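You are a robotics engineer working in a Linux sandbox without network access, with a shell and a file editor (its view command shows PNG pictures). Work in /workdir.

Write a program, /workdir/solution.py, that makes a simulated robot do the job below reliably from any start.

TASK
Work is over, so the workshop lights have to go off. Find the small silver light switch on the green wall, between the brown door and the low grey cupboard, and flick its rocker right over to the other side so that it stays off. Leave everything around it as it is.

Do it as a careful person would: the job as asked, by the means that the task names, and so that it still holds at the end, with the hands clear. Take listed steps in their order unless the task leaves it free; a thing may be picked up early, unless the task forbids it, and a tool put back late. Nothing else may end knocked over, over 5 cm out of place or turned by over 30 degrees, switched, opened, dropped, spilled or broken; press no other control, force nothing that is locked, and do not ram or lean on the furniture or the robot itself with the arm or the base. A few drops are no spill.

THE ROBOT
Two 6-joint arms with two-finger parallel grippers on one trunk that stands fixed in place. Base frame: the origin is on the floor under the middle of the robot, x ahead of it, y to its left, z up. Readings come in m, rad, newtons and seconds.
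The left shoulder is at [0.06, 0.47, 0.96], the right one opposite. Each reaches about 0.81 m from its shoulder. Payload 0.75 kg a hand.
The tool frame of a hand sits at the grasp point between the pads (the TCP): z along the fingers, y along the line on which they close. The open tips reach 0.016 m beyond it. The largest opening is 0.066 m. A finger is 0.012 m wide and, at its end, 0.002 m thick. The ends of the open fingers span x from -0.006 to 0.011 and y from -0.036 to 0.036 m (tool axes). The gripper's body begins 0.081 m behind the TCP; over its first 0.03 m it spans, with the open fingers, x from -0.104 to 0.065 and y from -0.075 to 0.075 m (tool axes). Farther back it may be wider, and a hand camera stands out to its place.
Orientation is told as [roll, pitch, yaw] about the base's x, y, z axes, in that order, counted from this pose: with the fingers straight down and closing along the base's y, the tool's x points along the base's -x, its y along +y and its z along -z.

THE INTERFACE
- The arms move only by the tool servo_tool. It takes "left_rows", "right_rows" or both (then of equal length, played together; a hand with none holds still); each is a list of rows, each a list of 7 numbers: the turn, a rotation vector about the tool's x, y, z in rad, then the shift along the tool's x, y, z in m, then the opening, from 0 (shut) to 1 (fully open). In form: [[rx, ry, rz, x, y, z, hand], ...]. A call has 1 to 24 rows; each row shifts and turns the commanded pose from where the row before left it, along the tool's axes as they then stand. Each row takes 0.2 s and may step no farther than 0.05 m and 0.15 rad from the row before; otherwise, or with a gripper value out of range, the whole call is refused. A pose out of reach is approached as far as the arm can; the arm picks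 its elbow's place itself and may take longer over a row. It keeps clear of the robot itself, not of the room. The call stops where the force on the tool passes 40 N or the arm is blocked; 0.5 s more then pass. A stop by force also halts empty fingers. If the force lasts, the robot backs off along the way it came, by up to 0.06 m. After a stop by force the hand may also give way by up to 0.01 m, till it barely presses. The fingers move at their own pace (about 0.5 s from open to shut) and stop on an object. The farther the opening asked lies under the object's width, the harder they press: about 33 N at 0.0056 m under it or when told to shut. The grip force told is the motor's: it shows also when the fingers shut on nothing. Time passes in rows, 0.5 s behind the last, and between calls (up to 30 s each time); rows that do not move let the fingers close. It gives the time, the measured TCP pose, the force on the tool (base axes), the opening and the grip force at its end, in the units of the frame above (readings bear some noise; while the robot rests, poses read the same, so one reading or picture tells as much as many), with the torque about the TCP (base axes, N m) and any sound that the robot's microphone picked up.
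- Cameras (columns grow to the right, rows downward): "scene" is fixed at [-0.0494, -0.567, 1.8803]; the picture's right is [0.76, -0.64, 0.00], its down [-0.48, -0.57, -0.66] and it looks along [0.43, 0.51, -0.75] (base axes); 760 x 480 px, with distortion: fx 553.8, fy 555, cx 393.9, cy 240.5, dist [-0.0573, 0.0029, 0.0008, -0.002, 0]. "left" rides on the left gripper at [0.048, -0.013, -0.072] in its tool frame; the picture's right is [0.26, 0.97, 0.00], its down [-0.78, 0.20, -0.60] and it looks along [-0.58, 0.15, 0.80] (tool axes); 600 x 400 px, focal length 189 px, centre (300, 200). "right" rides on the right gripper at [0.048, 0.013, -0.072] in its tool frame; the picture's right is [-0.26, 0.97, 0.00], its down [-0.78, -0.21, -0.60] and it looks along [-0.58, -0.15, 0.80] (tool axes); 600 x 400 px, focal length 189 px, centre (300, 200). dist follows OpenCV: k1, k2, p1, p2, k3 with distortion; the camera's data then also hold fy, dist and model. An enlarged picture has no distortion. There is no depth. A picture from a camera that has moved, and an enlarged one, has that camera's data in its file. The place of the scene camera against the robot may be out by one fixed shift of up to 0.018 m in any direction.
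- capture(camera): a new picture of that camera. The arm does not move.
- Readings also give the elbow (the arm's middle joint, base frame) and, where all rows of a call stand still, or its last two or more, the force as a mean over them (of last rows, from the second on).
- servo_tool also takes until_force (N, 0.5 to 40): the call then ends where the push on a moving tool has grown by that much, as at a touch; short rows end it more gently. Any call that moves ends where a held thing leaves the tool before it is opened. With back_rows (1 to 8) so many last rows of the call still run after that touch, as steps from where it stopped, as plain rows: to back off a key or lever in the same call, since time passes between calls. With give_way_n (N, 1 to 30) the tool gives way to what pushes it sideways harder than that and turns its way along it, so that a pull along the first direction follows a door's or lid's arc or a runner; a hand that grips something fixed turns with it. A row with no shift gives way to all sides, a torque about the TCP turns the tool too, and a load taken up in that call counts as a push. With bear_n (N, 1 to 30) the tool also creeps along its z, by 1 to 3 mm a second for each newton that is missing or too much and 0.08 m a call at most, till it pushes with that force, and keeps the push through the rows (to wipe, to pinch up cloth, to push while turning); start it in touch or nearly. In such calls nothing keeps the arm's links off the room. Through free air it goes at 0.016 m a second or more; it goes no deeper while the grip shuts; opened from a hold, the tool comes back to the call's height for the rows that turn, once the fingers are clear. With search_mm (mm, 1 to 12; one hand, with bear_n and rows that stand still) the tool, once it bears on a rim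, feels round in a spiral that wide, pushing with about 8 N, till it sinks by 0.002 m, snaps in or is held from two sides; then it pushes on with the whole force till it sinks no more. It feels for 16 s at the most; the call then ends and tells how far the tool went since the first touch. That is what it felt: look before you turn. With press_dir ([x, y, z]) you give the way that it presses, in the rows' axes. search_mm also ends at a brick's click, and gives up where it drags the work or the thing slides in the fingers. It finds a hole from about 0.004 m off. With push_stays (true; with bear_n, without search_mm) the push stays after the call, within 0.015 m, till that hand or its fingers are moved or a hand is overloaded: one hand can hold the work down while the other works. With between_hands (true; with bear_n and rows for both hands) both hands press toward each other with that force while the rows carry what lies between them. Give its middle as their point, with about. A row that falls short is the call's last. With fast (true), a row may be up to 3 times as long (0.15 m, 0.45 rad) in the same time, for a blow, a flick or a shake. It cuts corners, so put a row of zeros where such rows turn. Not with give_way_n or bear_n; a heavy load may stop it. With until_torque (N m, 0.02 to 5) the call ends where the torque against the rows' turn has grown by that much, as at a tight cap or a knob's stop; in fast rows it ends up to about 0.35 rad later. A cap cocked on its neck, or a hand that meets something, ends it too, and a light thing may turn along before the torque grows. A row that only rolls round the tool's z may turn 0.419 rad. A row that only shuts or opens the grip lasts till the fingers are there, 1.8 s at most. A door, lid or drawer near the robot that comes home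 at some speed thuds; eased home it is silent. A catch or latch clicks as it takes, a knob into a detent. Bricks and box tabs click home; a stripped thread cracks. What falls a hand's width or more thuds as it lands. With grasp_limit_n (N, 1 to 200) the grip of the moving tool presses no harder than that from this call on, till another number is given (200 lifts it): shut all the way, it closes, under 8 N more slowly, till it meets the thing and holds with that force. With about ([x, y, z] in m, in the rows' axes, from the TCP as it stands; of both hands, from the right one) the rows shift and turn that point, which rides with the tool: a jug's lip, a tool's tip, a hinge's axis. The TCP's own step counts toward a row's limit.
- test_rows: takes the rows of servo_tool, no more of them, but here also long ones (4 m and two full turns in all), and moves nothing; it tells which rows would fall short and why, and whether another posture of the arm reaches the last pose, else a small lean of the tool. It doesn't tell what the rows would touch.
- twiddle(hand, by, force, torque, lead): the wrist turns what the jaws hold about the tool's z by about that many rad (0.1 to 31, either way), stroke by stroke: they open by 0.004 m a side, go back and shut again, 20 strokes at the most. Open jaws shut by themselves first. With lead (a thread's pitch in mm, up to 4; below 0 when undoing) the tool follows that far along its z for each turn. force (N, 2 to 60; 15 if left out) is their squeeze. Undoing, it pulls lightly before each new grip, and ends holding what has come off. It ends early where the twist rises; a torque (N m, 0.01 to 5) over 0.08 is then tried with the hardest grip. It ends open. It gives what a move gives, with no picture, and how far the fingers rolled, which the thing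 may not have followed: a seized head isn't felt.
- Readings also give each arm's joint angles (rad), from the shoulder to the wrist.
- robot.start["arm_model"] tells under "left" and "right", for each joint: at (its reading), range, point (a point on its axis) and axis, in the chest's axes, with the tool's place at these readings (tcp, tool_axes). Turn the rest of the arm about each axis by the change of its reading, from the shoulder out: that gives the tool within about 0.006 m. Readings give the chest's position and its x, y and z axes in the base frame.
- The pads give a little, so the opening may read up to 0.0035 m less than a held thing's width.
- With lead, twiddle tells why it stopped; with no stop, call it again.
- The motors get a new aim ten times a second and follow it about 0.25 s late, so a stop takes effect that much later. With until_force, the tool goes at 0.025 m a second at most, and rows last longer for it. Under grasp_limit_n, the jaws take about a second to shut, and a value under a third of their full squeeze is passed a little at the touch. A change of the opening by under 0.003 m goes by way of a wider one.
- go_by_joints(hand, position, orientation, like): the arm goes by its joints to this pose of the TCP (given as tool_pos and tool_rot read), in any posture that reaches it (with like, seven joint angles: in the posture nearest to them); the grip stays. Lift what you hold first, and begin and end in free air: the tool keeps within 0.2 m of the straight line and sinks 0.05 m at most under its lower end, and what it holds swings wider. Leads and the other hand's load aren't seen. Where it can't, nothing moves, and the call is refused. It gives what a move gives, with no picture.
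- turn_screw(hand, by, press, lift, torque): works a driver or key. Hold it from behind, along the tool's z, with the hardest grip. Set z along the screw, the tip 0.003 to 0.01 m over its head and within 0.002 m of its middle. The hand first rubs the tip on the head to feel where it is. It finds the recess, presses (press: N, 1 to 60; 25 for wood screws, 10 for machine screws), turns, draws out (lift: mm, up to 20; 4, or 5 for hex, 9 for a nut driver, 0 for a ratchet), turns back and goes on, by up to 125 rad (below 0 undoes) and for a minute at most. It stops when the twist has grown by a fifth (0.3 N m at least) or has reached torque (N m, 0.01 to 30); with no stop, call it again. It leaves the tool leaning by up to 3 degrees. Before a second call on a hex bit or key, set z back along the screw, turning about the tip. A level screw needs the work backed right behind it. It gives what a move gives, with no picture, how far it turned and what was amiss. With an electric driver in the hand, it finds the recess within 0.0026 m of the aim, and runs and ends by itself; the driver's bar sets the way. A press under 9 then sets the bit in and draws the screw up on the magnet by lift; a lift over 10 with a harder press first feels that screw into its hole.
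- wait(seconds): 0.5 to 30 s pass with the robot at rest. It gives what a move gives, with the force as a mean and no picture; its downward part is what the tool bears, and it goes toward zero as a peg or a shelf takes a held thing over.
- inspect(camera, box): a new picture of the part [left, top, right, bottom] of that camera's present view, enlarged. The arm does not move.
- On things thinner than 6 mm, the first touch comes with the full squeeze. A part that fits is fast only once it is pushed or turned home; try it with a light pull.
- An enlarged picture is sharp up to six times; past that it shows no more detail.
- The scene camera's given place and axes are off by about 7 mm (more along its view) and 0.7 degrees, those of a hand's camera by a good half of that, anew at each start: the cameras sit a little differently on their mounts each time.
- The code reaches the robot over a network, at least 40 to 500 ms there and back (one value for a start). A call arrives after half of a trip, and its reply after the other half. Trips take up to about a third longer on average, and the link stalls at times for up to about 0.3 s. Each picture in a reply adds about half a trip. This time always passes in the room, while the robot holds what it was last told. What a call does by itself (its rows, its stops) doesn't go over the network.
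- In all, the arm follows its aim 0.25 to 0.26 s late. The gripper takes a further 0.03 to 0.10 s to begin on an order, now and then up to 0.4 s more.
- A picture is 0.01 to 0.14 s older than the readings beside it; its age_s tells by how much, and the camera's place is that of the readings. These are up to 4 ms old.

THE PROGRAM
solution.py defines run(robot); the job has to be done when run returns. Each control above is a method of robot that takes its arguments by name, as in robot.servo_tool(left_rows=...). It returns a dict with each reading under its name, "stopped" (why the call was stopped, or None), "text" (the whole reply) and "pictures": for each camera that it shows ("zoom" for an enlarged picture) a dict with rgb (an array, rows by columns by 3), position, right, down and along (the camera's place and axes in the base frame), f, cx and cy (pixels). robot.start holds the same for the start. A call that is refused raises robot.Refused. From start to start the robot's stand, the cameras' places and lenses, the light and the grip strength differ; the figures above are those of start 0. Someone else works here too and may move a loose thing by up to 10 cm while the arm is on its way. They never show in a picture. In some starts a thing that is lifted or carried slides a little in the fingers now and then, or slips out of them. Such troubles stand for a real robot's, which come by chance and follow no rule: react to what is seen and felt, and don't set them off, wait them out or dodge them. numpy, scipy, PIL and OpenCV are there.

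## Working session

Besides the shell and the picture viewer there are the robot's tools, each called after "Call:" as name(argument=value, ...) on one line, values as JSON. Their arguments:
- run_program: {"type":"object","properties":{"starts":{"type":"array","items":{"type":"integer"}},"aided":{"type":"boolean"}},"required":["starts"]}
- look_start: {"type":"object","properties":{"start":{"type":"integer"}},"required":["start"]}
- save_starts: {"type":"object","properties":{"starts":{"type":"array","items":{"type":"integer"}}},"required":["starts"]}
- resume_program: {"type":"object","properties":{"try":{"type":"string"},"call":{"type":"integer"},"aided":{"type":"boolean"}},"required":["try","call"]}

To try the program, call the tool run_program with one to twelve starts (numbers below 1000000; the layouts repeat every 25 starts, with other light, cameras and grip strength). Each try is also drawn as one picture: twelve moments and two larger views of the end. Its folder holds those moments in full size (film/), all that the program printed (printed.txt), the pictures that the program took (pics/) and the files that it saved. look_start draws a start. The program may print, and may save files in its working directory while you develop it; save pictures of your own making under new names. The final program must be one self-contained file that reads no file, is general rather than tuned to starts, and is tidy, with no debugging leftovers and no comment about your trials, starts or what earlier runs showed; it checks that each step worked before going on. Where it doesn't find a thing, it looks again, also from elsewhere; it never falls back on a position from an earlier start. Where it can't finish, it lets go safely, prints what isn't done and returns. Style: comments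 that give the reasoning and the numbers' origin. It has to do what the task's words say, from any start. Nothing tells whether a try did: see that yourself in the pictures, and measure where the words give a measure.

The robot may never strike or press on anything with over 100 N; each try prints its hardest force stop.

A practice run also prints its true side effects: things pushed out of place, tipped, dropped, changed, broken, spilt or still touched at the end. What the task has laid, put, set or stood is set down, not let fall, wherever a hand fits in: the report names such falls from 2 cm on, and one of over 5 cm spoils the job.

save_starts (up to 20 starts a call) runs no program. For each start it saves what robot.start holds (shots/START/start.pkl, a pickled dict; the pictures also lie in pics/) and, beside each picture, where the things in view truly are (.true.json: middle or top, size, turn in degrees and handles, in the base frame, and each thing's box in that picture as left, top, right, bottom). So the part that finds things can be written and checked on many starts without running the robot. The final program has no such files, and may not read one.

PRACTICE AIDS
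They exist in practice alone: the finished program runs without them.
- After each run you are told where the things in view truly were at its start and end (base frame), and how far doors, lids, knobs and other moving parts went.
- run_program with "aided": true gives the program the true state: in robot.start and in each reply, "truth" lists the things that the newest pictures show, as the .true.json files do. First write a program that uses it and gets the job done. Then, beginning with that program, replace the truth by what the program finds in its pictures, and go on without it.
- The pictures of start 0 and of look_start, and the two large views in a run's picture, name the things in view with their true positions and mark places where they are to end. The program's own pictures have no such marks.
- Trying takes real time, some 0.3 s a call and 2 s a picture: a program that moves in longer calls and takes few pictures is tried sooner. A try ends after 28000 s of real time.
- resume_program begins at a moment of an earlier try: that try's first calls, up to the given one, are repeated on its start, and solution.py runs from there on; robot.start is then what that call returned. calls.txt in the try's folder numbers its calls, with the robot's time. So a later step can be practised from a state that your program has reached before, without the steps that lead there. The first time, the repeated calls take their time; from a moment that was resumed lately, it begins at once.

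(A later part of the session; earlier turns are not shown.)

View /workdir/dev/crops.png

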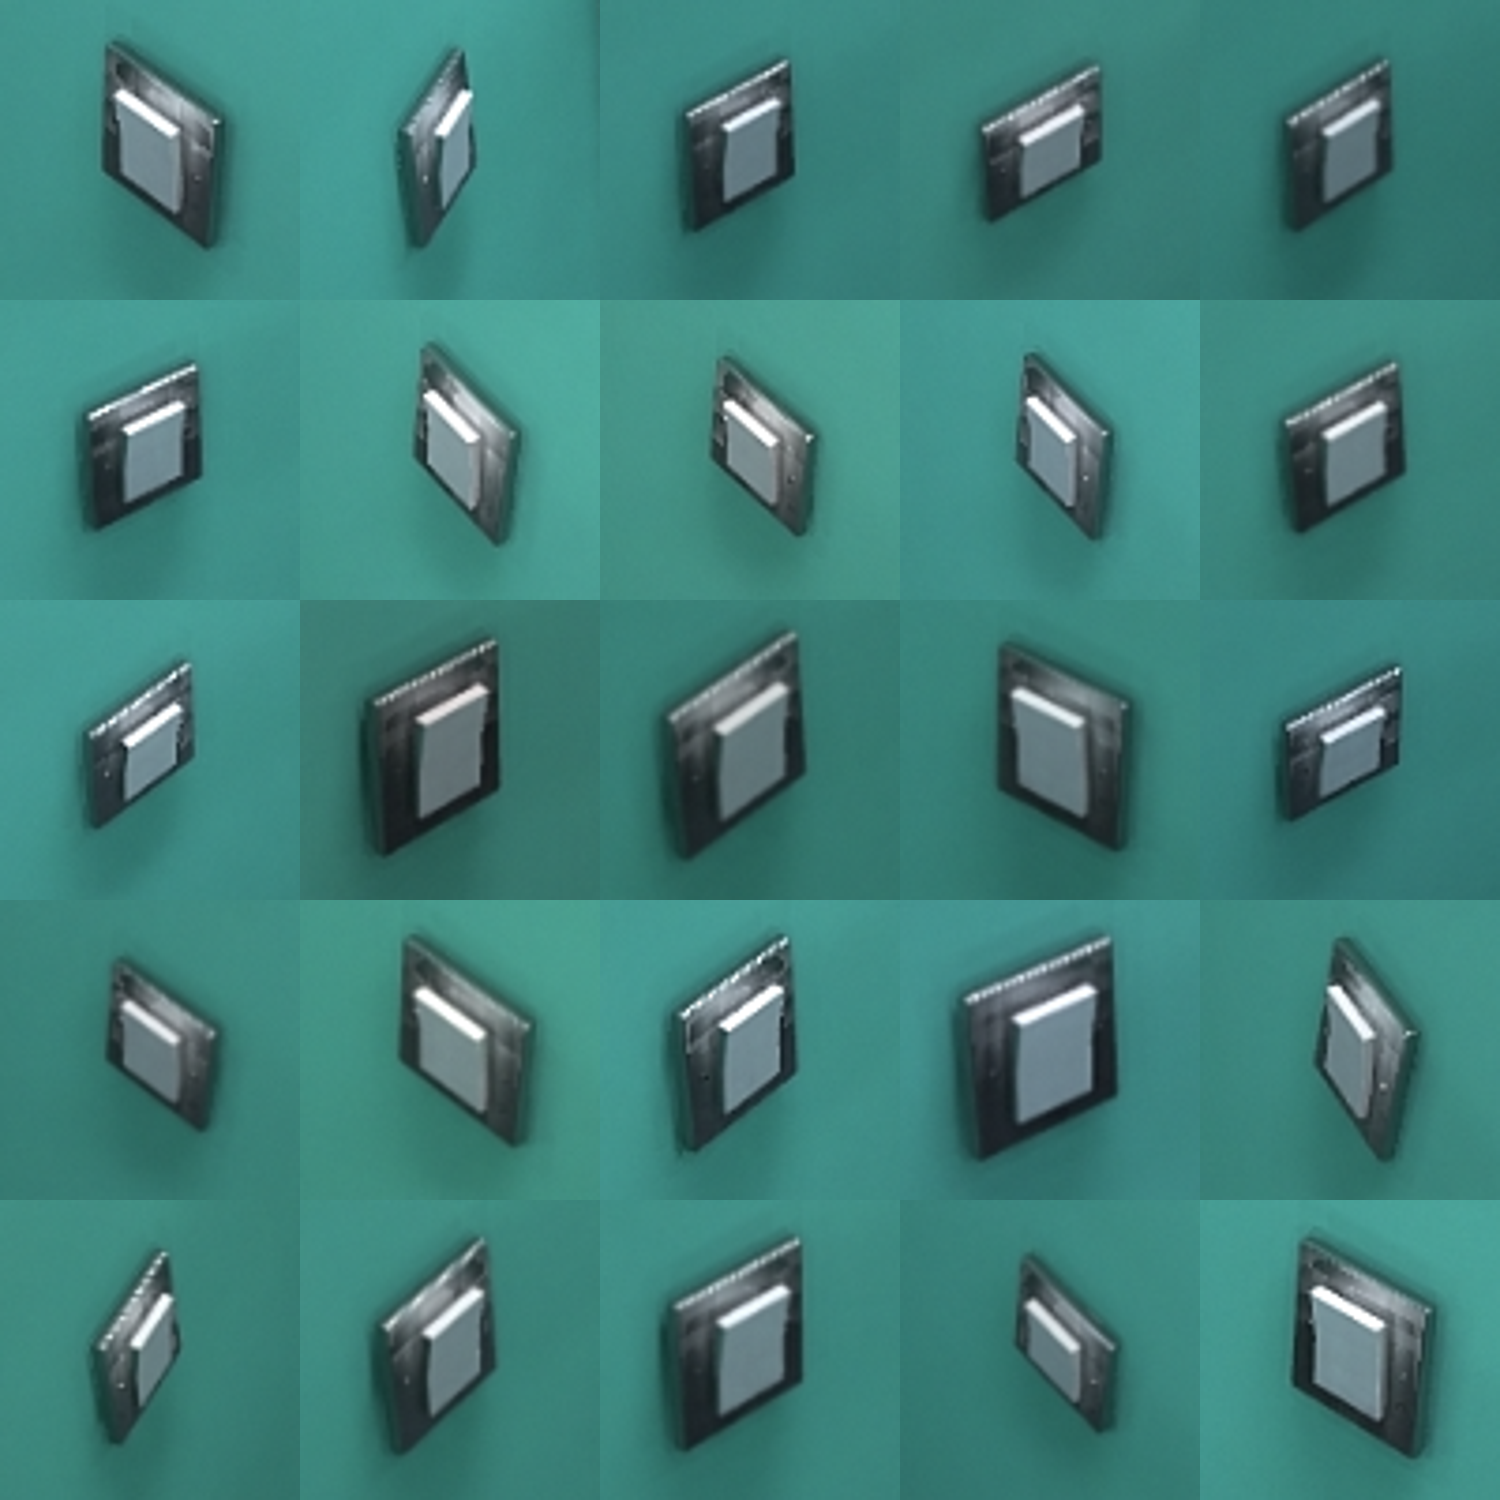

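Call:
save_starts(starts=[25,26,27,28,29,130,231,332,433,534,1635,2736,3837,4938,50039,60140,70241,80342,90443,900544])

```text
shots/25: start.pkl, pics/000_scene.true.json, pics/000_right.true.json, pics/000_left.true.json
shots/26: start.pkl, pics/000_scene.true.json, pics/000_right.true.json, pics/000_left.true.json
shots/27: start.pkl, pics/000_scene.true.json, pics/000_right.true.json, pics/000_left.true.json
shots/28: start.pkl, pics/000_scene.true.json, pics/000_right.true.json, pics/000_left.true.json
shots/29: start.pkl, pics/000_scene.true.json, pics/000_right.true.json, pics/000_left.true.json
shots/130: start.pkl, pics/000_scene.true.json, pics/000_right.true.json, pics/000_left.true.json
shots/231: start.pkl, pics/000_scene.true.json, pics/000_right.true.json, pics/000_left.true.json
shots/332: start.pkl, pics/000_scene.true.json, pics/000_right.true.json, pics/000_left.true.json
shots/433: start.pkl, pics/000_scene.true.json, pics/000_right.true.json, pics/000_left.true.json
shots/534: start.pkl, pics/000_scene.true.json, pics/000_right.true.json, pics/000_left.true.json
shots/1635: start.pkl, pics/000_scene.true.json, pics/000_right.true.json, pics/000_left.true.json
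shots/2736: start.pkl, pics/000_scene.true.json, pics/000_right.true.json, pics/000_left.true.json
shots/3837: start.pkl, pics/000_scene.true.json, pics/000_right.true.json, pics/000_left.true.json
shots/4938: start.pkl, pics/000_scene.true.json, pics/000_right.true.json, pics/000_left.true.json
shots/50039: start.pkl, pics/000_scene.true.json, pics/000_right.true.json, pics/000_left.true.json
shots/60140: start.pkl, pics/000_scene.true.json, pics/000_right.true.json, pics/000_left.true.json
shots/70241: start.pkl, pics/000_scene.true.json, pics/000_right.true.json, pics/000_left.true.json
shots/80342: start.pkl, pics/000_scene.true.json, pics/000_right.true.json, pics/000_left.true.json
shots/90443: start.pkl, pics/000_scene.true.json, pics/000_right.true.json, pics/000_left.true.json
shots/900544: start.pkl, pics/000_scene.true.json, pics/000_right.true.json, pics/000_left.true.json
```

```bash
cd /workdir; cat > dev/kin.py <<'E'
import pickle, numpy as np
from scipy.spatial.transform import Rotation as Rot
from scipy.optimize import least_squares
s=pickle.load(open('/workdir/shots/0/start.pkl','rb'))
def fk(hand,q):
    m=s['arm_model'][hand]
    R=np.eye(3);t=np.zeros(3);pts=[]
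    for a,p,ax,qq in zip(m['at'],m['point'],m['axis'],q):
        p=np.array(p);ax=np.array(ax)
        pts.append(R@p+t+[0,0,.96])
        if np.linalg.norm(ax)<.5: continue
        Rj=Rot.from_rotvec(ax/np.linalg.norm(ax)*(qq-a)).as_matrix()
        t=R@(p-Rj@p)+t;R=R@Rj
    return R@np.array(m['tcp'])+t+[0,0,.96],R@np.array(m['tool_axes']).T,pts
def ik(hand,p,R,q0):
    m=s['arm_model'][hand];idx=[0,1,3,4,5,6]
    lo=np.array(m['range'])[idx,0];hi=np.array(m['range'])[idx,1]
    def full(x): return np.insert(x,2,0)
    def res(x):
        pp,RR,_=fk(hand,full(x))
        return np.r_[pp-p,.2*Rot.from_matrix(RR@R.T).as_rotvec()]
    r=least_squares(res,np.clip(np.array(q0)[idx],lo+1e-3,hi-1e-3),bounds=(lo,hi))
    return full(r.x),np.linalg.norm(r.fun)
R0=np.diag([-1.,1,-1])
def ori(yaw,down,roll=0):
    return Rot.from_euler('xyz',[0,-(90-down),yaw],degrees=True).as_matrix()@R0@Rot.from_euler('z',roll,degrees=True).as_matrix()
if __name__=='__main__':
  for yaw in (-10,-20,-30):
    for down in (-10,0,10,20):
        R=ori(yaw,down)
        for x in (.535,.585):
          out=[]
          for back in (.2,0.016,-.01):
            q,e=ik('left',np.array([x,0,1.211])-back*R[:,2],R,[.8,0,0,1,-.8,.6,.8])
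            out.append((np.degrees(q).round().astype(int).tolist(),round(e,3)))
          print(yaw,down,x,*out)
E
python3 dev/kin.py
```

```text
-10 -10 0.535 ([78, 13, 0, 95, -107, 73, 113], np.float64(0.0)) ([58, 32, 0, 60, -105, 50, 101], np.float64(0.0)) ([56, 36, 0, 51, -102, 47, 96], np.float64(0.0))
-10 -10 0.585 ([71, 16, 0, 92, -110, 66, 114], np.float64(0.0)) ([54, 39, 0, 47, -100, 44, 95], np.float64(0.0)) ([52, 47, 0, 32, -93, 41, 84], np.float64(0.0))
-10 0 0.535 ([79, 10, 0, 87, -93, 69, 97], np.float64(0.0)) ([59, 31, 0, 54, -86, 49, 83], np.float64(0.0)) ([57, 37, 0, 44, -82, 47, 78], np.float64(0.0))
-10 0 0.585 ([72, 12, 0, 83, -93, 62, 96], np.float64(0.0)) ([54, 41, 0, 38, -78, 45, 73], np.float64(0.0)) ([52, 54, 0, 11, -65, 47, 56], np.float64(0.001))
-10 10 0.535 ([78, 11, 0, 73, -77, 70, 79], np.float64(0.0)) ([58, 34, 0, 42, -66, 54, 64], np.float64(0.0)) ([56, 41, 0, 30, -62, 54, 58], np.float64(0.0))
-10 10 0.585 ([71, 13, 0, 68, -74, 64, 76], np.float64(0.0)) ([54, 51, 0, 11, -54, 57, 47], np.float64(0.002)) ([52, 52, 0, 11, -53, 52, 47], np.float64(0.014))
-10 20 0.535 ([75, 16, 0, 51, -61, 77, 59], np.float64(0.0)) ([58, 47, 0, 11, -48, 69, 42], np.float64(0.002)) ([56, 48, 0, 11, -47, 65, 42], np.float64(0.009))
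-10 20 0.585 ([69, 21, 0, 44, -57, 73, 54], np.float64(0.0)) ([53, 48, 0, 11, -45, 61, 40], np.float64(0.02)) ([51, 50, 0, 11, -44, 57, 40], np.float64(0.029))
-20 -10 0.535 ([73, 3, 0, 110, -116, 61, 123], np.float64(0.0)) ([55, 26, 0, 70, -114, 38, 113], np.float64(0.0)) ([54, 31, 0, 61, -110, 35, 107], np.float64(0.0))
-20 -10 0.585 ([65, 6, 0, 106, -121, 54, 126], np.float64(0.0)) ([51, 33, 0, 58, -110, 32, 108], np.float64(0.0)) ([49, 40, 0, 46, -102, 30, 98], np.float64(0.0))
-20 0 0.535 ([73, -1, 0, 101, -97, 54, 102], np.float64(0.0)) ([56, 25, 0, 64, -89, 36, 88], np.float64(0.0)) ([54, 30, 0, 55, -84, 34, 82], np.float64(0.0))
-20 0 0.585 ([66, 2, 0, 97, -99, 47, 102], np.float64(0.0)) ([51, 33, 0, 51, -80, 31, 78], np.float64(0.0)) ([49, 40, 0, 38, -70, 32, 67], np.float64(0.0))
-20 10 0.535 ([73, -1, 0, 88, -75, 54, 78], np.float64(0.0)) ([55, 27, 0, 55, -62, 40, 63], np.float64(0.0)) ([54, 32, 0, 45, -58, 40, 57], np.float64(0.0))
-20 10 0.585 ([65, 2, 0, 84, -72, 47, 74], np.float64(0.0)) ([51, 36, 0, 38, -52, 40, 50], np.float64(0.0)) ([49, 51, 0, 11, -41, 47, 36], np.float64(0.0))
-20 20 0.535 ([70, 3, 0, 69, -55, 62, 56], np.float64(0.0)) ([55, 32, 0, 38, -42, 52, 42], np.float64(0.0)) ([53, 40, 0, 25, -39, 55, 37], np.float64(0.0))
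-20 20 0.585 ([63, 8, 0, 63, -50, 58, 50], np.float64(0.0)) ([50, 47, 0, 11, -33, 58, 30], np.float64(0.007)) ([48, 49, 0, 11, -32, 54, 30], np.float64(0.017))
-30 -10 0.535 ([64, -5, 0, 120, -132, 48, 136], np.float64(0.0)) ([51, 22, 0, 76, -130, 28, 129], np.float64(0.0)) ([50, 27, 0, 67, -125, 25, 124], np.float64(0.0))
-30 -10 0.585 ([56, -1, 0, 114, -140, 42, 143], np.float64(0.0)) ([47, 29, 0, 64, -129, 22, 128], np.float64(0.0)) ([46, 36, 0, 53, -118, 18, 116], np.float64(0.0))
-30 0 0.535 ([65, -10, 0, 111, -105, 36, 108], np.float64(0.0)) ([51, 21, 0, 71, -94, 22, 94], np.float64(0.0)) ([50, 27, 0, 62, -85, 20, 85], np.float64(0.0))
-30 0 0.585 ([57, -6, 0, 106, -110, 28, 112], np.float64(0.0)) ([47, 29, 0, 58, -80, 17, 79], np.float64(0.0)) ([46, 36, 0, 46, -64, 18, 63], np.float64(0.0))
-30 10 0.535 ([64, -10, 0, 98, -69, 36, 71], np.float64(0.0)) ([51, 22, 0, 62, -53, 27, 53], np.float64(0.0)) ([50, 28, 0, 53, -47, 28, 47], np.float64(0.0))
-30 10 0.585 ([56, -6, 0, 93, -63, 29, 64], np.float64(0.0)) ([47, 31, 0, 47, -38, 28, 38], np.float64(0.0)) ([46, 40, 0, 33, -31, 32, 30], np.float64(0.0))
-30 20 0.535 ([62, -5, 0, 79, -42, 48, 43], np.float64(0.0)) ([51, 26, 0, 48, -30, 41, 31], np.float64(0.0)) ([50, 33, 0, 38, -28, 44, 28], np.float64(0.0))
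-30 20 0.585 ([55, 0, 0, 73, -34, 44, 35], np.float64(0.0)) ([47, 41, 0, 22, -21, 50, 19], np.float64(0.0)) ([46, 48, 0, 11, -19, 51, 17], np.float64(0.01))
```

```bash
cd /workdir; python3 - <<'E'
import pickle, numpy as np, json, os
for i in sorted(map(int,os.listdir('shots'))):
    if i<25: continue
    s=pickle.load(open(f'shots/{i}/start.pkl','rb'))
    t=json.load(open(f'shots/{i}/pics/000_scene.true.json'))['things'][0]
    p=s['pictures']['scene']
    print(i,i%25,t['centre'],t['axis'],t['now'],p['position'],p['f'],p['model'],t['box'],p['rgb'].mean((0,1)).round())
E
cat > solution.py <<'E'
import pickle
import numpy as np
from scipy.spatial.transform import Rotation as Rot
R0=np.diag([-1.,1,-1])
def ori(yaw,down,roll=0):
    return Rot.from_euler('xyz',[0,-(90-down),yaw],degrees=True).as_matrix()@R0@Rot.from_euler('z',roll,degrees=True).as_matrix()
def pose(r,h):
    return np.array(r[h+'_tool_pos']),Rot.from_euler('xyz',r[h+'_tool_rot']).as_matrix()@R0
def rows_to(p0,Ra,p1,Rb,grip,step=.035,turn=.12):
    rv=Rot.from_matrix(Ra.T@Rb).as_rotvec()
    n=int(max(1,np.ceil(np.linalg.norm(p1-p0)/step),np.ceil(np.linalg.norm(rv)/turn)))
    rows=[];R=Ra
    for i in range(n):
        rows.append([*(rv/n),*(R.T@(p1-p0)/n),grip]);R=R@Rot.from_rotvec(rv/n).as_matrix()
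    return [[float(v) for v in r] for r in rows]
def project(pic,X):
    d=np.array(X)-pic['position']
    z=d@pic['along']
    return np.array([pic['cx']+pic['f']*(d@pic['right'])/z,pic['cy']+pic['f']*(d@pic['down'])/z]),z
def run(robot):
    log=[]
    def show(n,r):
        print('---',n);print(r['text']);log.append((n,r));pickle.dump(log,open('log.pkl','wb'));return r
    r=robot.start
    T=[t for t in r['truth'] if 'rocker' in t['name']][0] if isinstance(r['truth'],list) else None
    print(r['truth'])
    C=np.array(T['centre'])
    u,z=project(r['pictures']['scene'],C)
    show('scenezoom',robot.inspect(camera='scene',box=[int(u[0]-60),int(u[1]-40),int(u[0]+60),int(u[1]+40)]))
    h='left'
    p,R=pose(r,h)
    Rb=ori(-20,0)
    aim=C+[0,0,.018]
    for back in (.22,.13,.06):
        p1=aim-back*Rb[:,2]
        rows=rows_to(p,R,p1,Rb,0)
        print(robot.test_rows(left_rows=rows)['text'])
        r=show('move',robot.servo_tool(left_rows=rows))
        print('cmd',p1,'got',pose(r,h)[0],np.degrees(Rot.from_matrix(pose(r,h)[1]@Rb.T).as_rotvec()))
        p,R=p1,Rb
        c=show('cap',robot.capture(camera=h))
        u,z=project(c['pictures'][h],C)
        w=189*.11/z
        show('zoom',robot.inspect(camera=h,box=[int(max(0,u[0]-w)),int(max(0,u[1]-w)),int(min(600,u[0]+w)),int(min(400,u[1]+w))]))
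    r=show('press',robot.servo_tool(left_rows=rows_to(p,R,aim+[.02,0,0]-.016*R[:,2],R,0,step=.005),until_force=12))
    show('cap',robot.capture(camera=h))
    show('cap',robot.capture(camera='scene'))
    p,R=pose(r,h)
    r=show('back',robot.servo_tool(left_rows=rows_to(p,R,aim-.13*R[:,2],R,0)))
    c=show('cap',robot.capture(camera=h))
    u,z=project(c['pictures'][h],C)
    w=189*.11/z
    show('zoom',robot.inspect(camera=h,box=[int(max(0,u[0]-w)),int(max(0,u[1]-w)),int(min(600,u[0]+w)),int(min(400,u[1]+w))]))
    u,z=project(robot.start['pictures']['scene'],C)
    show('scenezoom',robot.inspect(camera='scene',box=[int(u[0]-60),int(u[1]-40),int(u[0]+60),int(u[1]+40)]))
E
```

```text
25 0 [0.535, 0.05, 1.193] [0.0, -1.0, 0.0] 7.0 [-0.1086  0.5768  1.8307] 619.1 radial [348, 157, 371, 194] [ 57. 104. 103.]
26 1 [0.585, 0.0, 1.193] [0.0, -1.0, 0.0] 7.0 [-0.1561 -0.7513  2.1496] 625.3 radial [436, 150, 451, 179] [68. 93. 93.]
27 2 [0.535, 0.0, 1.193] [0.0, -1.0, 0.0] 7.0 [-0.0898  0.8883  2.071 ] 625.3 radial [321, 159, 334, 189] [ 63. 108. 103.]
28 3 [0.535, 0.05, 1.193] [0.0, -1.0, 0.0] 7.0 [-0.1475  0.7005  2.2165] 625.3 radial [342, 159, 359, 186] [57. 98. 93.]
29 4 [0.585, 0.0, 1.193] [0.0, -1.0, 0.0] 7.0 [0.3352 0.5354 2.0343] 625.3 radial [263, 273, 274, 314] [ 65. 104. 104.]
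130 5 [0.535, 0.0, 1.193] [0.0, -1.0, 0.0] 7.0 [-0.4178  1.0629  2.3113] 625.3 radial [340, 178, 351, 200] [ 57. 102.  99.]
231 6 [0.535, 0.05, 1.193] [0.0, -1.0, 0.0] 7.0 [-0.1049 -0.6516  2.2713] 625.3 radial [422, 132, 438, 159] [78. 99. 95.]
332 7 [0.585, 0.0, 1.193] [0.0, -1.0, 0.0] 7.0 [ 0.343  -0.5758  2.0043] 625.3 radial [508, 300, 518, 342] [ 73. 113. 109.]
433 8 [0.535, 0.0, 1.193] [0.0, -1.0, 0.0] 7.0 [-0.2018 -0.9353  1.9339] 625.3 radial [453, 175, 467, 205] [68. 97. 94.]
534 9 [0.535, 0.05, 1.193] [0.0, -1.0, 0.0] 7.0 [-0.0526 -0.6865  1.7369] 557.1 radial [431, 142, 447, 176] [61. 88. 84.]
1635 10 [0.585, 0.0, 1.193] [0.0, -1.0, 0.0] 7.0 [-0.0696 -0.663   1.7245] 567.4 radial [428, 150, 447, 184] [60. 89. 88.]
2736 11 [0.535, 0.0, 1.193] [0.0, -1.0, 0.0] 7.0 [-0.0637  0.5635  1.8803] 576.4 radial [352, 139, 372, 174] [ 58. 101.  94.]
3837 12 [0.535, 0.05, 1.193] [0.0, -1.0, 0.0] 7.0 [-0.4569  0.6293  2.0318] 625.3 radial [334, 187, 351, 214] [ 63. 107. 103.]
4938 13 [0.585, 0.0, 1.193] [0.0, -1.0, 0.0] 7.0 [ 0.0673 -0.6787  1.8131] 517.1 radial [489, 140, 504, 174] [59. 84. 84.]
50039 14 [0.535, 0.0, 1.193] [0.0, -1.0, 0.0] 7.0 [-0.3167 -0.7617  2.0383] 625.3 radial [442, 168, 458, 197] [ 68. 101.  97.]
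60140 15 [0.535, 0.0, 1.193] [0.0, -1.0, 0.0] 7.0 [-0.1823  0.5429  2.2984] 625.3 radial [391, 158, 409, 182] [52. 93. 91.]
70241 16 [0.535, 0.0, 1.193] [0.0, -1.0, 0.0] 7.0 [-0.254  -0.7374  2.1191] 625.3 radial [437, 164, 452, 192] [67. 97. 94.]
80342 17 [0.535, 0.0, 1.193] [0.0, -1.0, 0.0] 7.0 [ 0.0124 -0.6986  1.7746] 544.4 radial [464, 153, 479, 189] [58. 92. 92.]
90443 18 [0.535, 0.0, 1.193] [0.0, -1.0, 0.0] 7.0 [-0.3585 -0.7345  2.0311] 625.3 radial [433, 181, 450, 209] [ 68. 103.  99.]
900544 19 [0.535, 0.0, 1.193] [0.0, -1.0, 0.0] 7.0 [-0.0607  0.5453  1.8958] 580.3 radial [354, 133, 374, 167] [ 62. 105.  98.]
```

Call:
run_program(starts=[0], aided=true)

```text
start 0: the program ran to its end; ended at 17 s after 20 calls; force stops 0; side effects: none; picture: runs/004_start0/film.png
truly, at the start (base frame, m): light switch rocker middle [0.535, 0.05, 1.193], turned to 7.0 degrees (shut -7.0, open 7.0); door middle [0.572, -0.7, 0.999], turned to 0.0 degrees (shut 0.0, open 100.0)
truly, at the end (base frame, m): light switch rocker middle [0.535, 0.05, 1.193], turned to -7.0 degrees (shut -7.0, open 7.0); door middle [0.572, -0.7, 0.999], turned to 0.0 degrees (shut 0.0, open 100.0)
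truly, parts that move: light switch rocker turns from -7 (shut) to 7 (open) degrees: 7 at the start, -7 to 7 on the way, -7 at the end; door turns from 0 (shut) to 100 (open) degrees: 0 at the start, 0 to 0 on the way, 0 at the end
_rot: [-0.002, 0.003, 0.0]
right_wrist_force: [-0.1, 0.5, 0.0]
right_torque: [-0.01, 0.02, -0.01]
right_width: 0.0664
right_grip_force: 0.0
right_joint angles: [-0.002, -0.337, 0.0, 1.583, -0.002, 1.901, -0.003]
right_elbow: [0.0187, -0.4708, 1.2629]
left joints allow a turn about the tool's z of: [4.712, -1.222]
chest position: [-0.0, 0.0002, 0.9599]
chest axes: [[1.0, 0.0, 0.0], [0.0, 1.0, 0.0], [0.0, 0.0, 1.0]]
cmd [0.47861844 0.07052121 1.211     ] got [0.4756 0.0705 1.2072] [0.66928923 0.09415601 0.00377291]
--- cap
taken
--- zoom
1.40 times; it has an f, cx and cy of its own
--- press
time: 13.2
left_tool_pos: [0.5223, 0.0546, 1.2101]
left_tool_rot: [1.293, -1.562, -1.648]
left_wrist_force: [4.1, -5.5, 3.6]
left_torque: [-0.03, 0.16, -0.31]
left_width: 0.0
left_grip_force: 26.1
left_joint angles: [0.899, 0.29, 0.0, 1.349, -1.676, 0.548, 1.686]
left_elbow: [0.1496, 0.3579, 1.2318]
right_tool_pos: [0.3004, -0.4708, 1.1589]
right_tool_rot: [-0.002, 0.003, 0.0]
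right_wrist_force: [-1.2, 0.4, -0.7]
right_torque: [-0.02, 0.02, -0.02]
right_width: 0.0664
right_grip_force: 0.0
right_joint angles: [-0.002, -0.337, 0.0, 1.583, -0.002, 1.901, -0.003]
right_elbow: [0.0187, -0.4708, 1.2629]
left joints allow a turn about the tool's z of: [4.712, -1.396]
chest position: [-0.0001, 0.0003, 0.9599]
chest axes: [[1.0, 0.0, 0.0001], [0.0, 1.0, -0.0001], [-0.0001, 0.0001, 1.0]]
heard: click
stopped in row 12 (left hand): the force on the tool changed by as much as was asked; the commanded pose now lies on the row's line, as far along as the tool got
--- cap
taken
--- cap
taken
--- back
time: 15.7
left_tool_pos: [0.4156, 0.0916, 1.2057]
left_tool_rot: [1.012, -1.547, -1.365]
left_wrist_force: [8.5, -14.1, 2.7]
left_torque: [0.01, 0.14, -0.38]
left_width: 0.0
left_grip_force: 25.5
left_joint angles: [1.073, -0.01, 0.0, 1.756, -1.747, 0.733, 1.796]
left_elbow: [0.0858, 0.4182, 1.2614]
right_tool_pos: [0.3004, -0.4708, 1.1589]
right_tool_rot: [-0.002, 0.003, 0.0]
right_wrist_force: [-0.5, 0.2, 0.6]
right_torque: [-0.01, 0.03, -0.03]
right_width: 0.0664
right_grip_force: 0.1
right_joint angles: [-0.002, -0.337, 0.0, 1.581, -0.002, 1.901, -0.003]
right_elbow: [0.0187, -0.4708, 1.2629]
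left joints allow a turn about the tool's z of: [4.712, -1.222]
chest position: [-0.0, 0.0002, 0.9599]
chest axes: [[1.0, 0.0, 0.0], [0.0, 1.0, 0.0], [0.0, 0.0, 1.0]]
--- cap
taken
--- zoom
1.79 times; it has an f, cx and cy of its own
--- scenezoom
5.94 times; it has an f, cx and cy of its own
```

View /workdir/runs/004_start0/film.png

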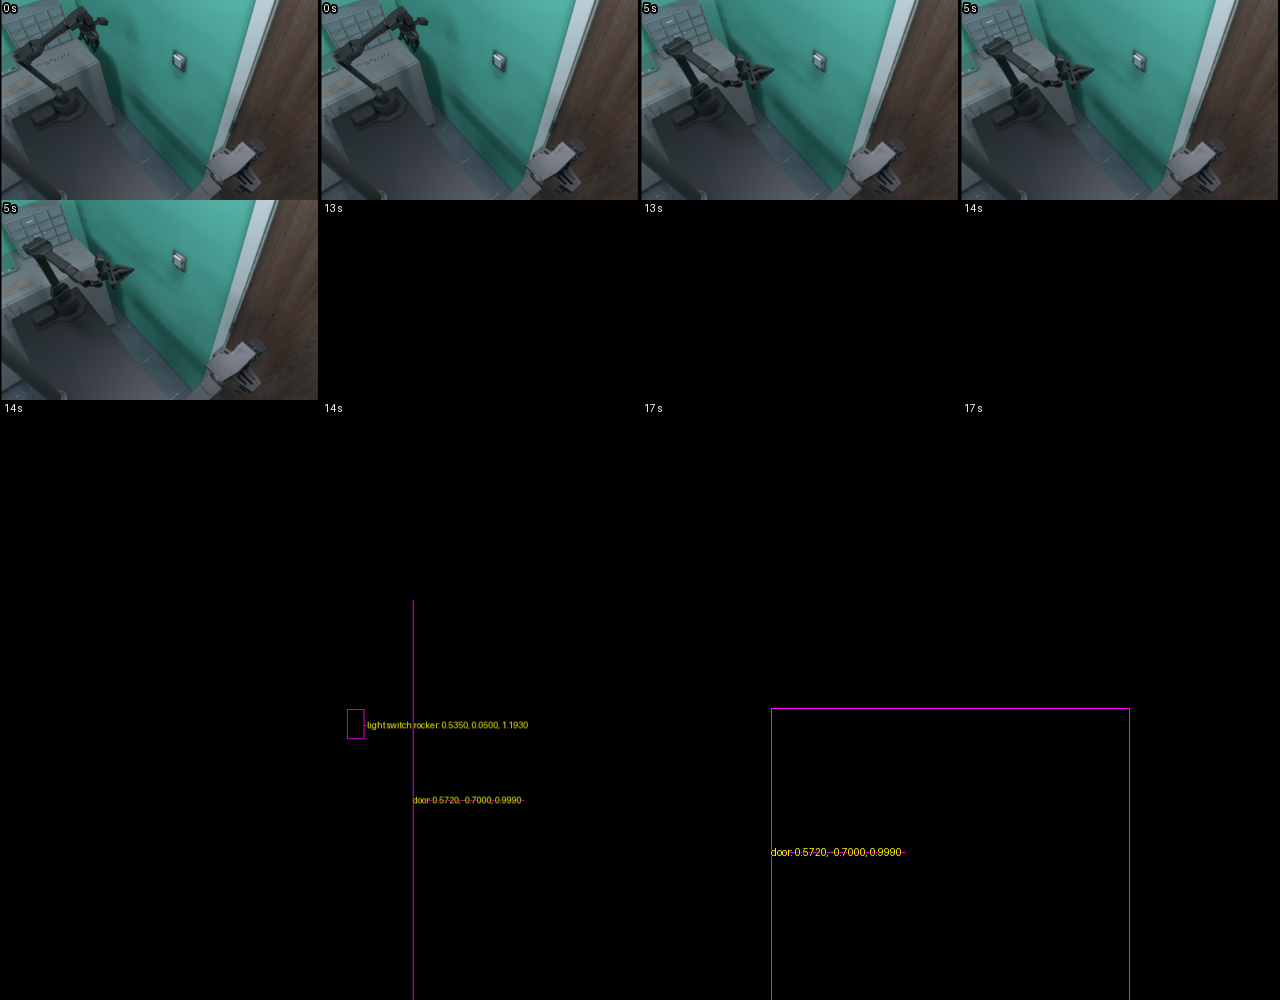

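```bash
cd /workdir/runs/004_start0; ls -R . | head -80; cat calls.txt | cut -c1-200; grep -v -e '^right' -e '^chest' printed.txt | cut -c1-400
```

```text
.:
calls.txt
film
film.png
log.pkl
pics
printed.txt
solution.py

./film:
00_0s.png
01_0s.png
02_5s.png
03_5s.png
04_5s.png
05_13s.png
06_13s.png
07_14s.png
08_14s.png
09_14s.png
10_17s.png
11_17s.png

./pics:
000_left.json
000_left.png
000_right.json
000_right.png
000_scene.json
000_scene.png
001_zoom.json
001_zoom.png
004_left.json
004_left.png
005_zoom.json
005_zoom.png
009_left.json
009_left.png
010_zoom.json
010_zoom.png
013_left.json
013_left.png
014_zoom.json
014_zoom.png
017_left.json
017_left.png
018_scene.json
018_scene.png
020_left.json
020_left.png
021_zoom.json
021_zoom.png
022_zoom.json
022_zoom.png
1 0.2 s inspect
2 0.6 s test_rows
3 4.2 s servo_tool
4 4.5 s capture
5 5.0 s inspect
6 5.5 s test_rows
7 6.8 s servo_tool
8 7.1 s capture
9 7.5 s inspect
10 8.0 s test_rows
11 9.1 s servo_tool
12 9.5 s capture
13 9.8 s inspect
14 13.2 s servo_tool
15 13.5 s capture
16 14.0 s capture
17 15.7 s servo_tool
18 16.0 s capture
19 16.4 s inspect
20 16.9 s inspect
[{'name': 'light switch rocker', 'centre': [0.535, 0.05, 1.193], 'handles': [[0.535, 0.05, 1.173]], 'moves': 'turns', 'axis': [0.0, -1.0, 0.0], 'pivot': [0.536, 0.05, 1.193], 'now': 7.0, 'shut_open': [-7.0, 7.0]}, {'name': 'door', 'centre': [0.572, -0.7, 0.999], 'handles': [[0.492, -0.972, 0.978]], 'moves': 'turns', 'axis': [0.0, 0.0, -1.0], 'pivot': [0.548, -0.308, 1.0], 'now': 0.0, 'shut_open': 
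--- scenezoom
5.94 times; it has an f, cx and cy of its own
every row is in reach
--- move
time: 4.2
left_tool_pos: [0.3257, 0.127, 1.2087]
left_tool_rot: [0.517, -1.557, -0.865]
left_wrist_force: [-1.1, 9.2, -3.0]
left_torque: [0.03, 0.12, -0.32]
left_width: 0.0
left_grip_force: 26.2
left_joint angles: [1.293, -0.227, 0.0, 1.981, -1.684, 0.953, 1.777]
left_elbow: [0.056, 0.4785, 1.2682]
left joints allow a turn about the tool's z of: [4.712, -1.222]
cmd [0.32826762 0.12524443 1.211     ] got [0.3257 0.127  1.2087] [0.60189715 0.51241073 0.06106776]
--- cap
taken
--- zoom
2.48 times; it has an f, cx and cy of its own
every row is in reach
--- move
time: 6.8
left_tool_pos: [0.4089, 0.0966, 1.2071]
left_tool_rot: [1.063, -1.559, -1.412]
left_wrist_force: [-7.0, 10.5, -3.3]
left_torque: [-0.09, 0.0, 0.38]
left_width: 0.0
left_grip_force: 25.8
left_joint angles: [1.084, -0.033, 0.0, 1.782, -1.756, 0.75, 1.815]
left_elbow: [0.082, 0.4248, 1.2628]
left joints allow a turn about the tool's z of: [4.887, -1.222]
cmd [0.41283996 0.09446262 1.211     ] got [0.4089 0.0966 1.2071] [0.66737957 0.10685475 0.00377291]
--- cap
taken
--- zoom
1.84 times; it has an f, cx and cy of its own
every row is in reach
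--- move
time: 9.1
left_tool_pos: [0.4756, 0.0705, 1.2072]
left_tool_rot: [1.082, -1.559, -1.431]
left_wrist_force: [-10.5, 11.2, -4.0]
left_torque: [-0.02, -0.14, 0.38]
left_width: 0.0
left_grip_force: 25.5
left_joint angles: [0.967, 0.154, 0.0, 1.548, -1.742, 0.628, 1.775]
left_elbow: [0.1184, 0.3842, 1.2455]
left joints allow a turn about the tool's z of: [4.712, -1.222]
cmd [0.47861844 0.07052121 1.211     ] got [0.4756 0.0705 1.2072] [0.66928923 0.09415601 0.00377291]
--- cap
taken
--- zoom
1.40 times; it has an f, cx and cy of its own
--- press
time: 13.2
left_tool_pos: [0.5223, 0.0546, 1.2101]
left_tool_rot: [1.293, -1.562, -1.648]
left_wrist_force: [4.1, -5.5, 3.6]
left_torque: [-0.03, 0.16, -0.31]
left_width: 0.0
left_grip_force: 26.1
left_joint angles: [0.899, 0.29, 0.0, 1.349, -1.676, 0.548, 1.686]
left_elbow: [0.1496, 0.3579, 1.2318]
left joints allow a turn about the tool's z of: [4.712, -1.396]
heard: click
stopped in row 12 (left hand): the force on the tool changed by as much as was asked; the commanded pose now lies on the row's line, as far along as the tool got
--- cap
taken
--- cap
taken
--- back
time: 15.7
left_tool_pos: [0.4156, 0.0916, 1.2057]
left_tool_rot: [1.012, -1.547, -1.365]
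left_wrist_force: [8.5, -14.1, 2.7]
left_torque: [0.01, 0.14, -0.38]
left_width: 0.0
left_grip_force: 25.5
left_joint angles: [1.073, -0.01, 0.0, 1.756, -1.747, 0.733, 1.796]
left_elbow: [0.0858, 0.4182, 1.2614]
left joints allow a turn about the tool's z of: [4.712, -1.222]
--- cap
taken
--- zoom
1.79 times; it has an f, cx and cy of its own
--- scenezoom
5.94 times; it has an f, cx and cy of its own
```

```bash
cd /workdir/runs/004_start0/pics; python3 - <<'E'
from PIL import Image
import numpy as np
fs=['004_left','005_zoom','009_left','010_zoom','013_left','014_zoom']
sheet=Image.new('RGB',(1400,1800))
for k,f in enumerate(fs):
    im=Image.open(f+'.png');print(f,im.size,open(f+'.json').read())
    sheet.paste(im,((k%2)*620,(k//2)*600))
sheet.save('/workdir/dev/a.png')
for f in ['017_left','018_scene','020_left','021_zoom','022_zoom']:
    a=np.array(Image.open(f+'.png'));print(f,a.shape,a.mean(),a.max())
E
```

```text
004_left (600, 400) {"position": [0.2533, 0.1399, 1.1614], "right": [0.3328, 0.9099, -0.2475], "down": [-0.4885, 0.3909, 0.7801], "along": [0.8066, -0.1387, 0.5745], "f": 189.2, "cx": 300.0, "cy": 200.0, "age_s": 0.116}
005_zoom (600, 400) {"position": [0.2534, 0.1395, 1.1612], "right": [0.333, 0.9098, -0.2475], "down": [-0.4887, 0.3911, 0.7799], "along": [0.8064, -0.1388, 0.5748], "f": 470.0, "cx": 293.8, "cy": 472.0, "age_s": 0.098}
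009_left (600, 400) {"position": [0.3371, 0.1099, 1.1587], "right": [0.3315, 0.9111, -0.2452], "down": [-0.4879, 0.388, 0.7819], "along": [0.8075, -0.1396, 0.5731], "f": 189.2, "cx": 300.0, "cy": 200.0, "age_s": 0.103}
010_zoom (600, 400) {"position": [0.3372, 0.1098, 1.1588], "right": [0.3316, 0.911, -0.2453], "down": [-0.488, 0.3881, 0.7818], "along": [0.8075, -0.1395, 0.5732], "f": 348.7, "cx": 296.3, "cy": 368.7, "age_s": 0.102}
013_left (600, 400) {"position": [0.4041, 0.0834, 1.1589], "right": [0.3321, 0.9103, -0.2468], "down": [-0.4875, 0.3897, 0.7813], "along": [0.8075, -0.1392, 0.5732], "f": 189.2, "cx": 300.0, "cy": 200.0, "age_s": 0.113}
014_zoom (600, 400) {"position": [0.4041, 0.0834, 1.159], "right": [0.3322, 0.9103, -0.2469], "down": [-0.4876, 0.3898, 0.7812], "along": [0.8075, -0.1391, 0.5733], "f": 264.6, "cx": 291.6, "cy": 279.7, "age_s": 0.102}
017_left (400, 600, 3) 0.2838541666666667 65
018_scene (480, 760, 3) 0.2654961622807018 3
020_left (400, 600, 3) 0.26838055555555557 4
021_zoom (400, 600, 3) 0.26259166666666667 3
022_zoom (479, 760, 3) 0.26517415668607847 4
```

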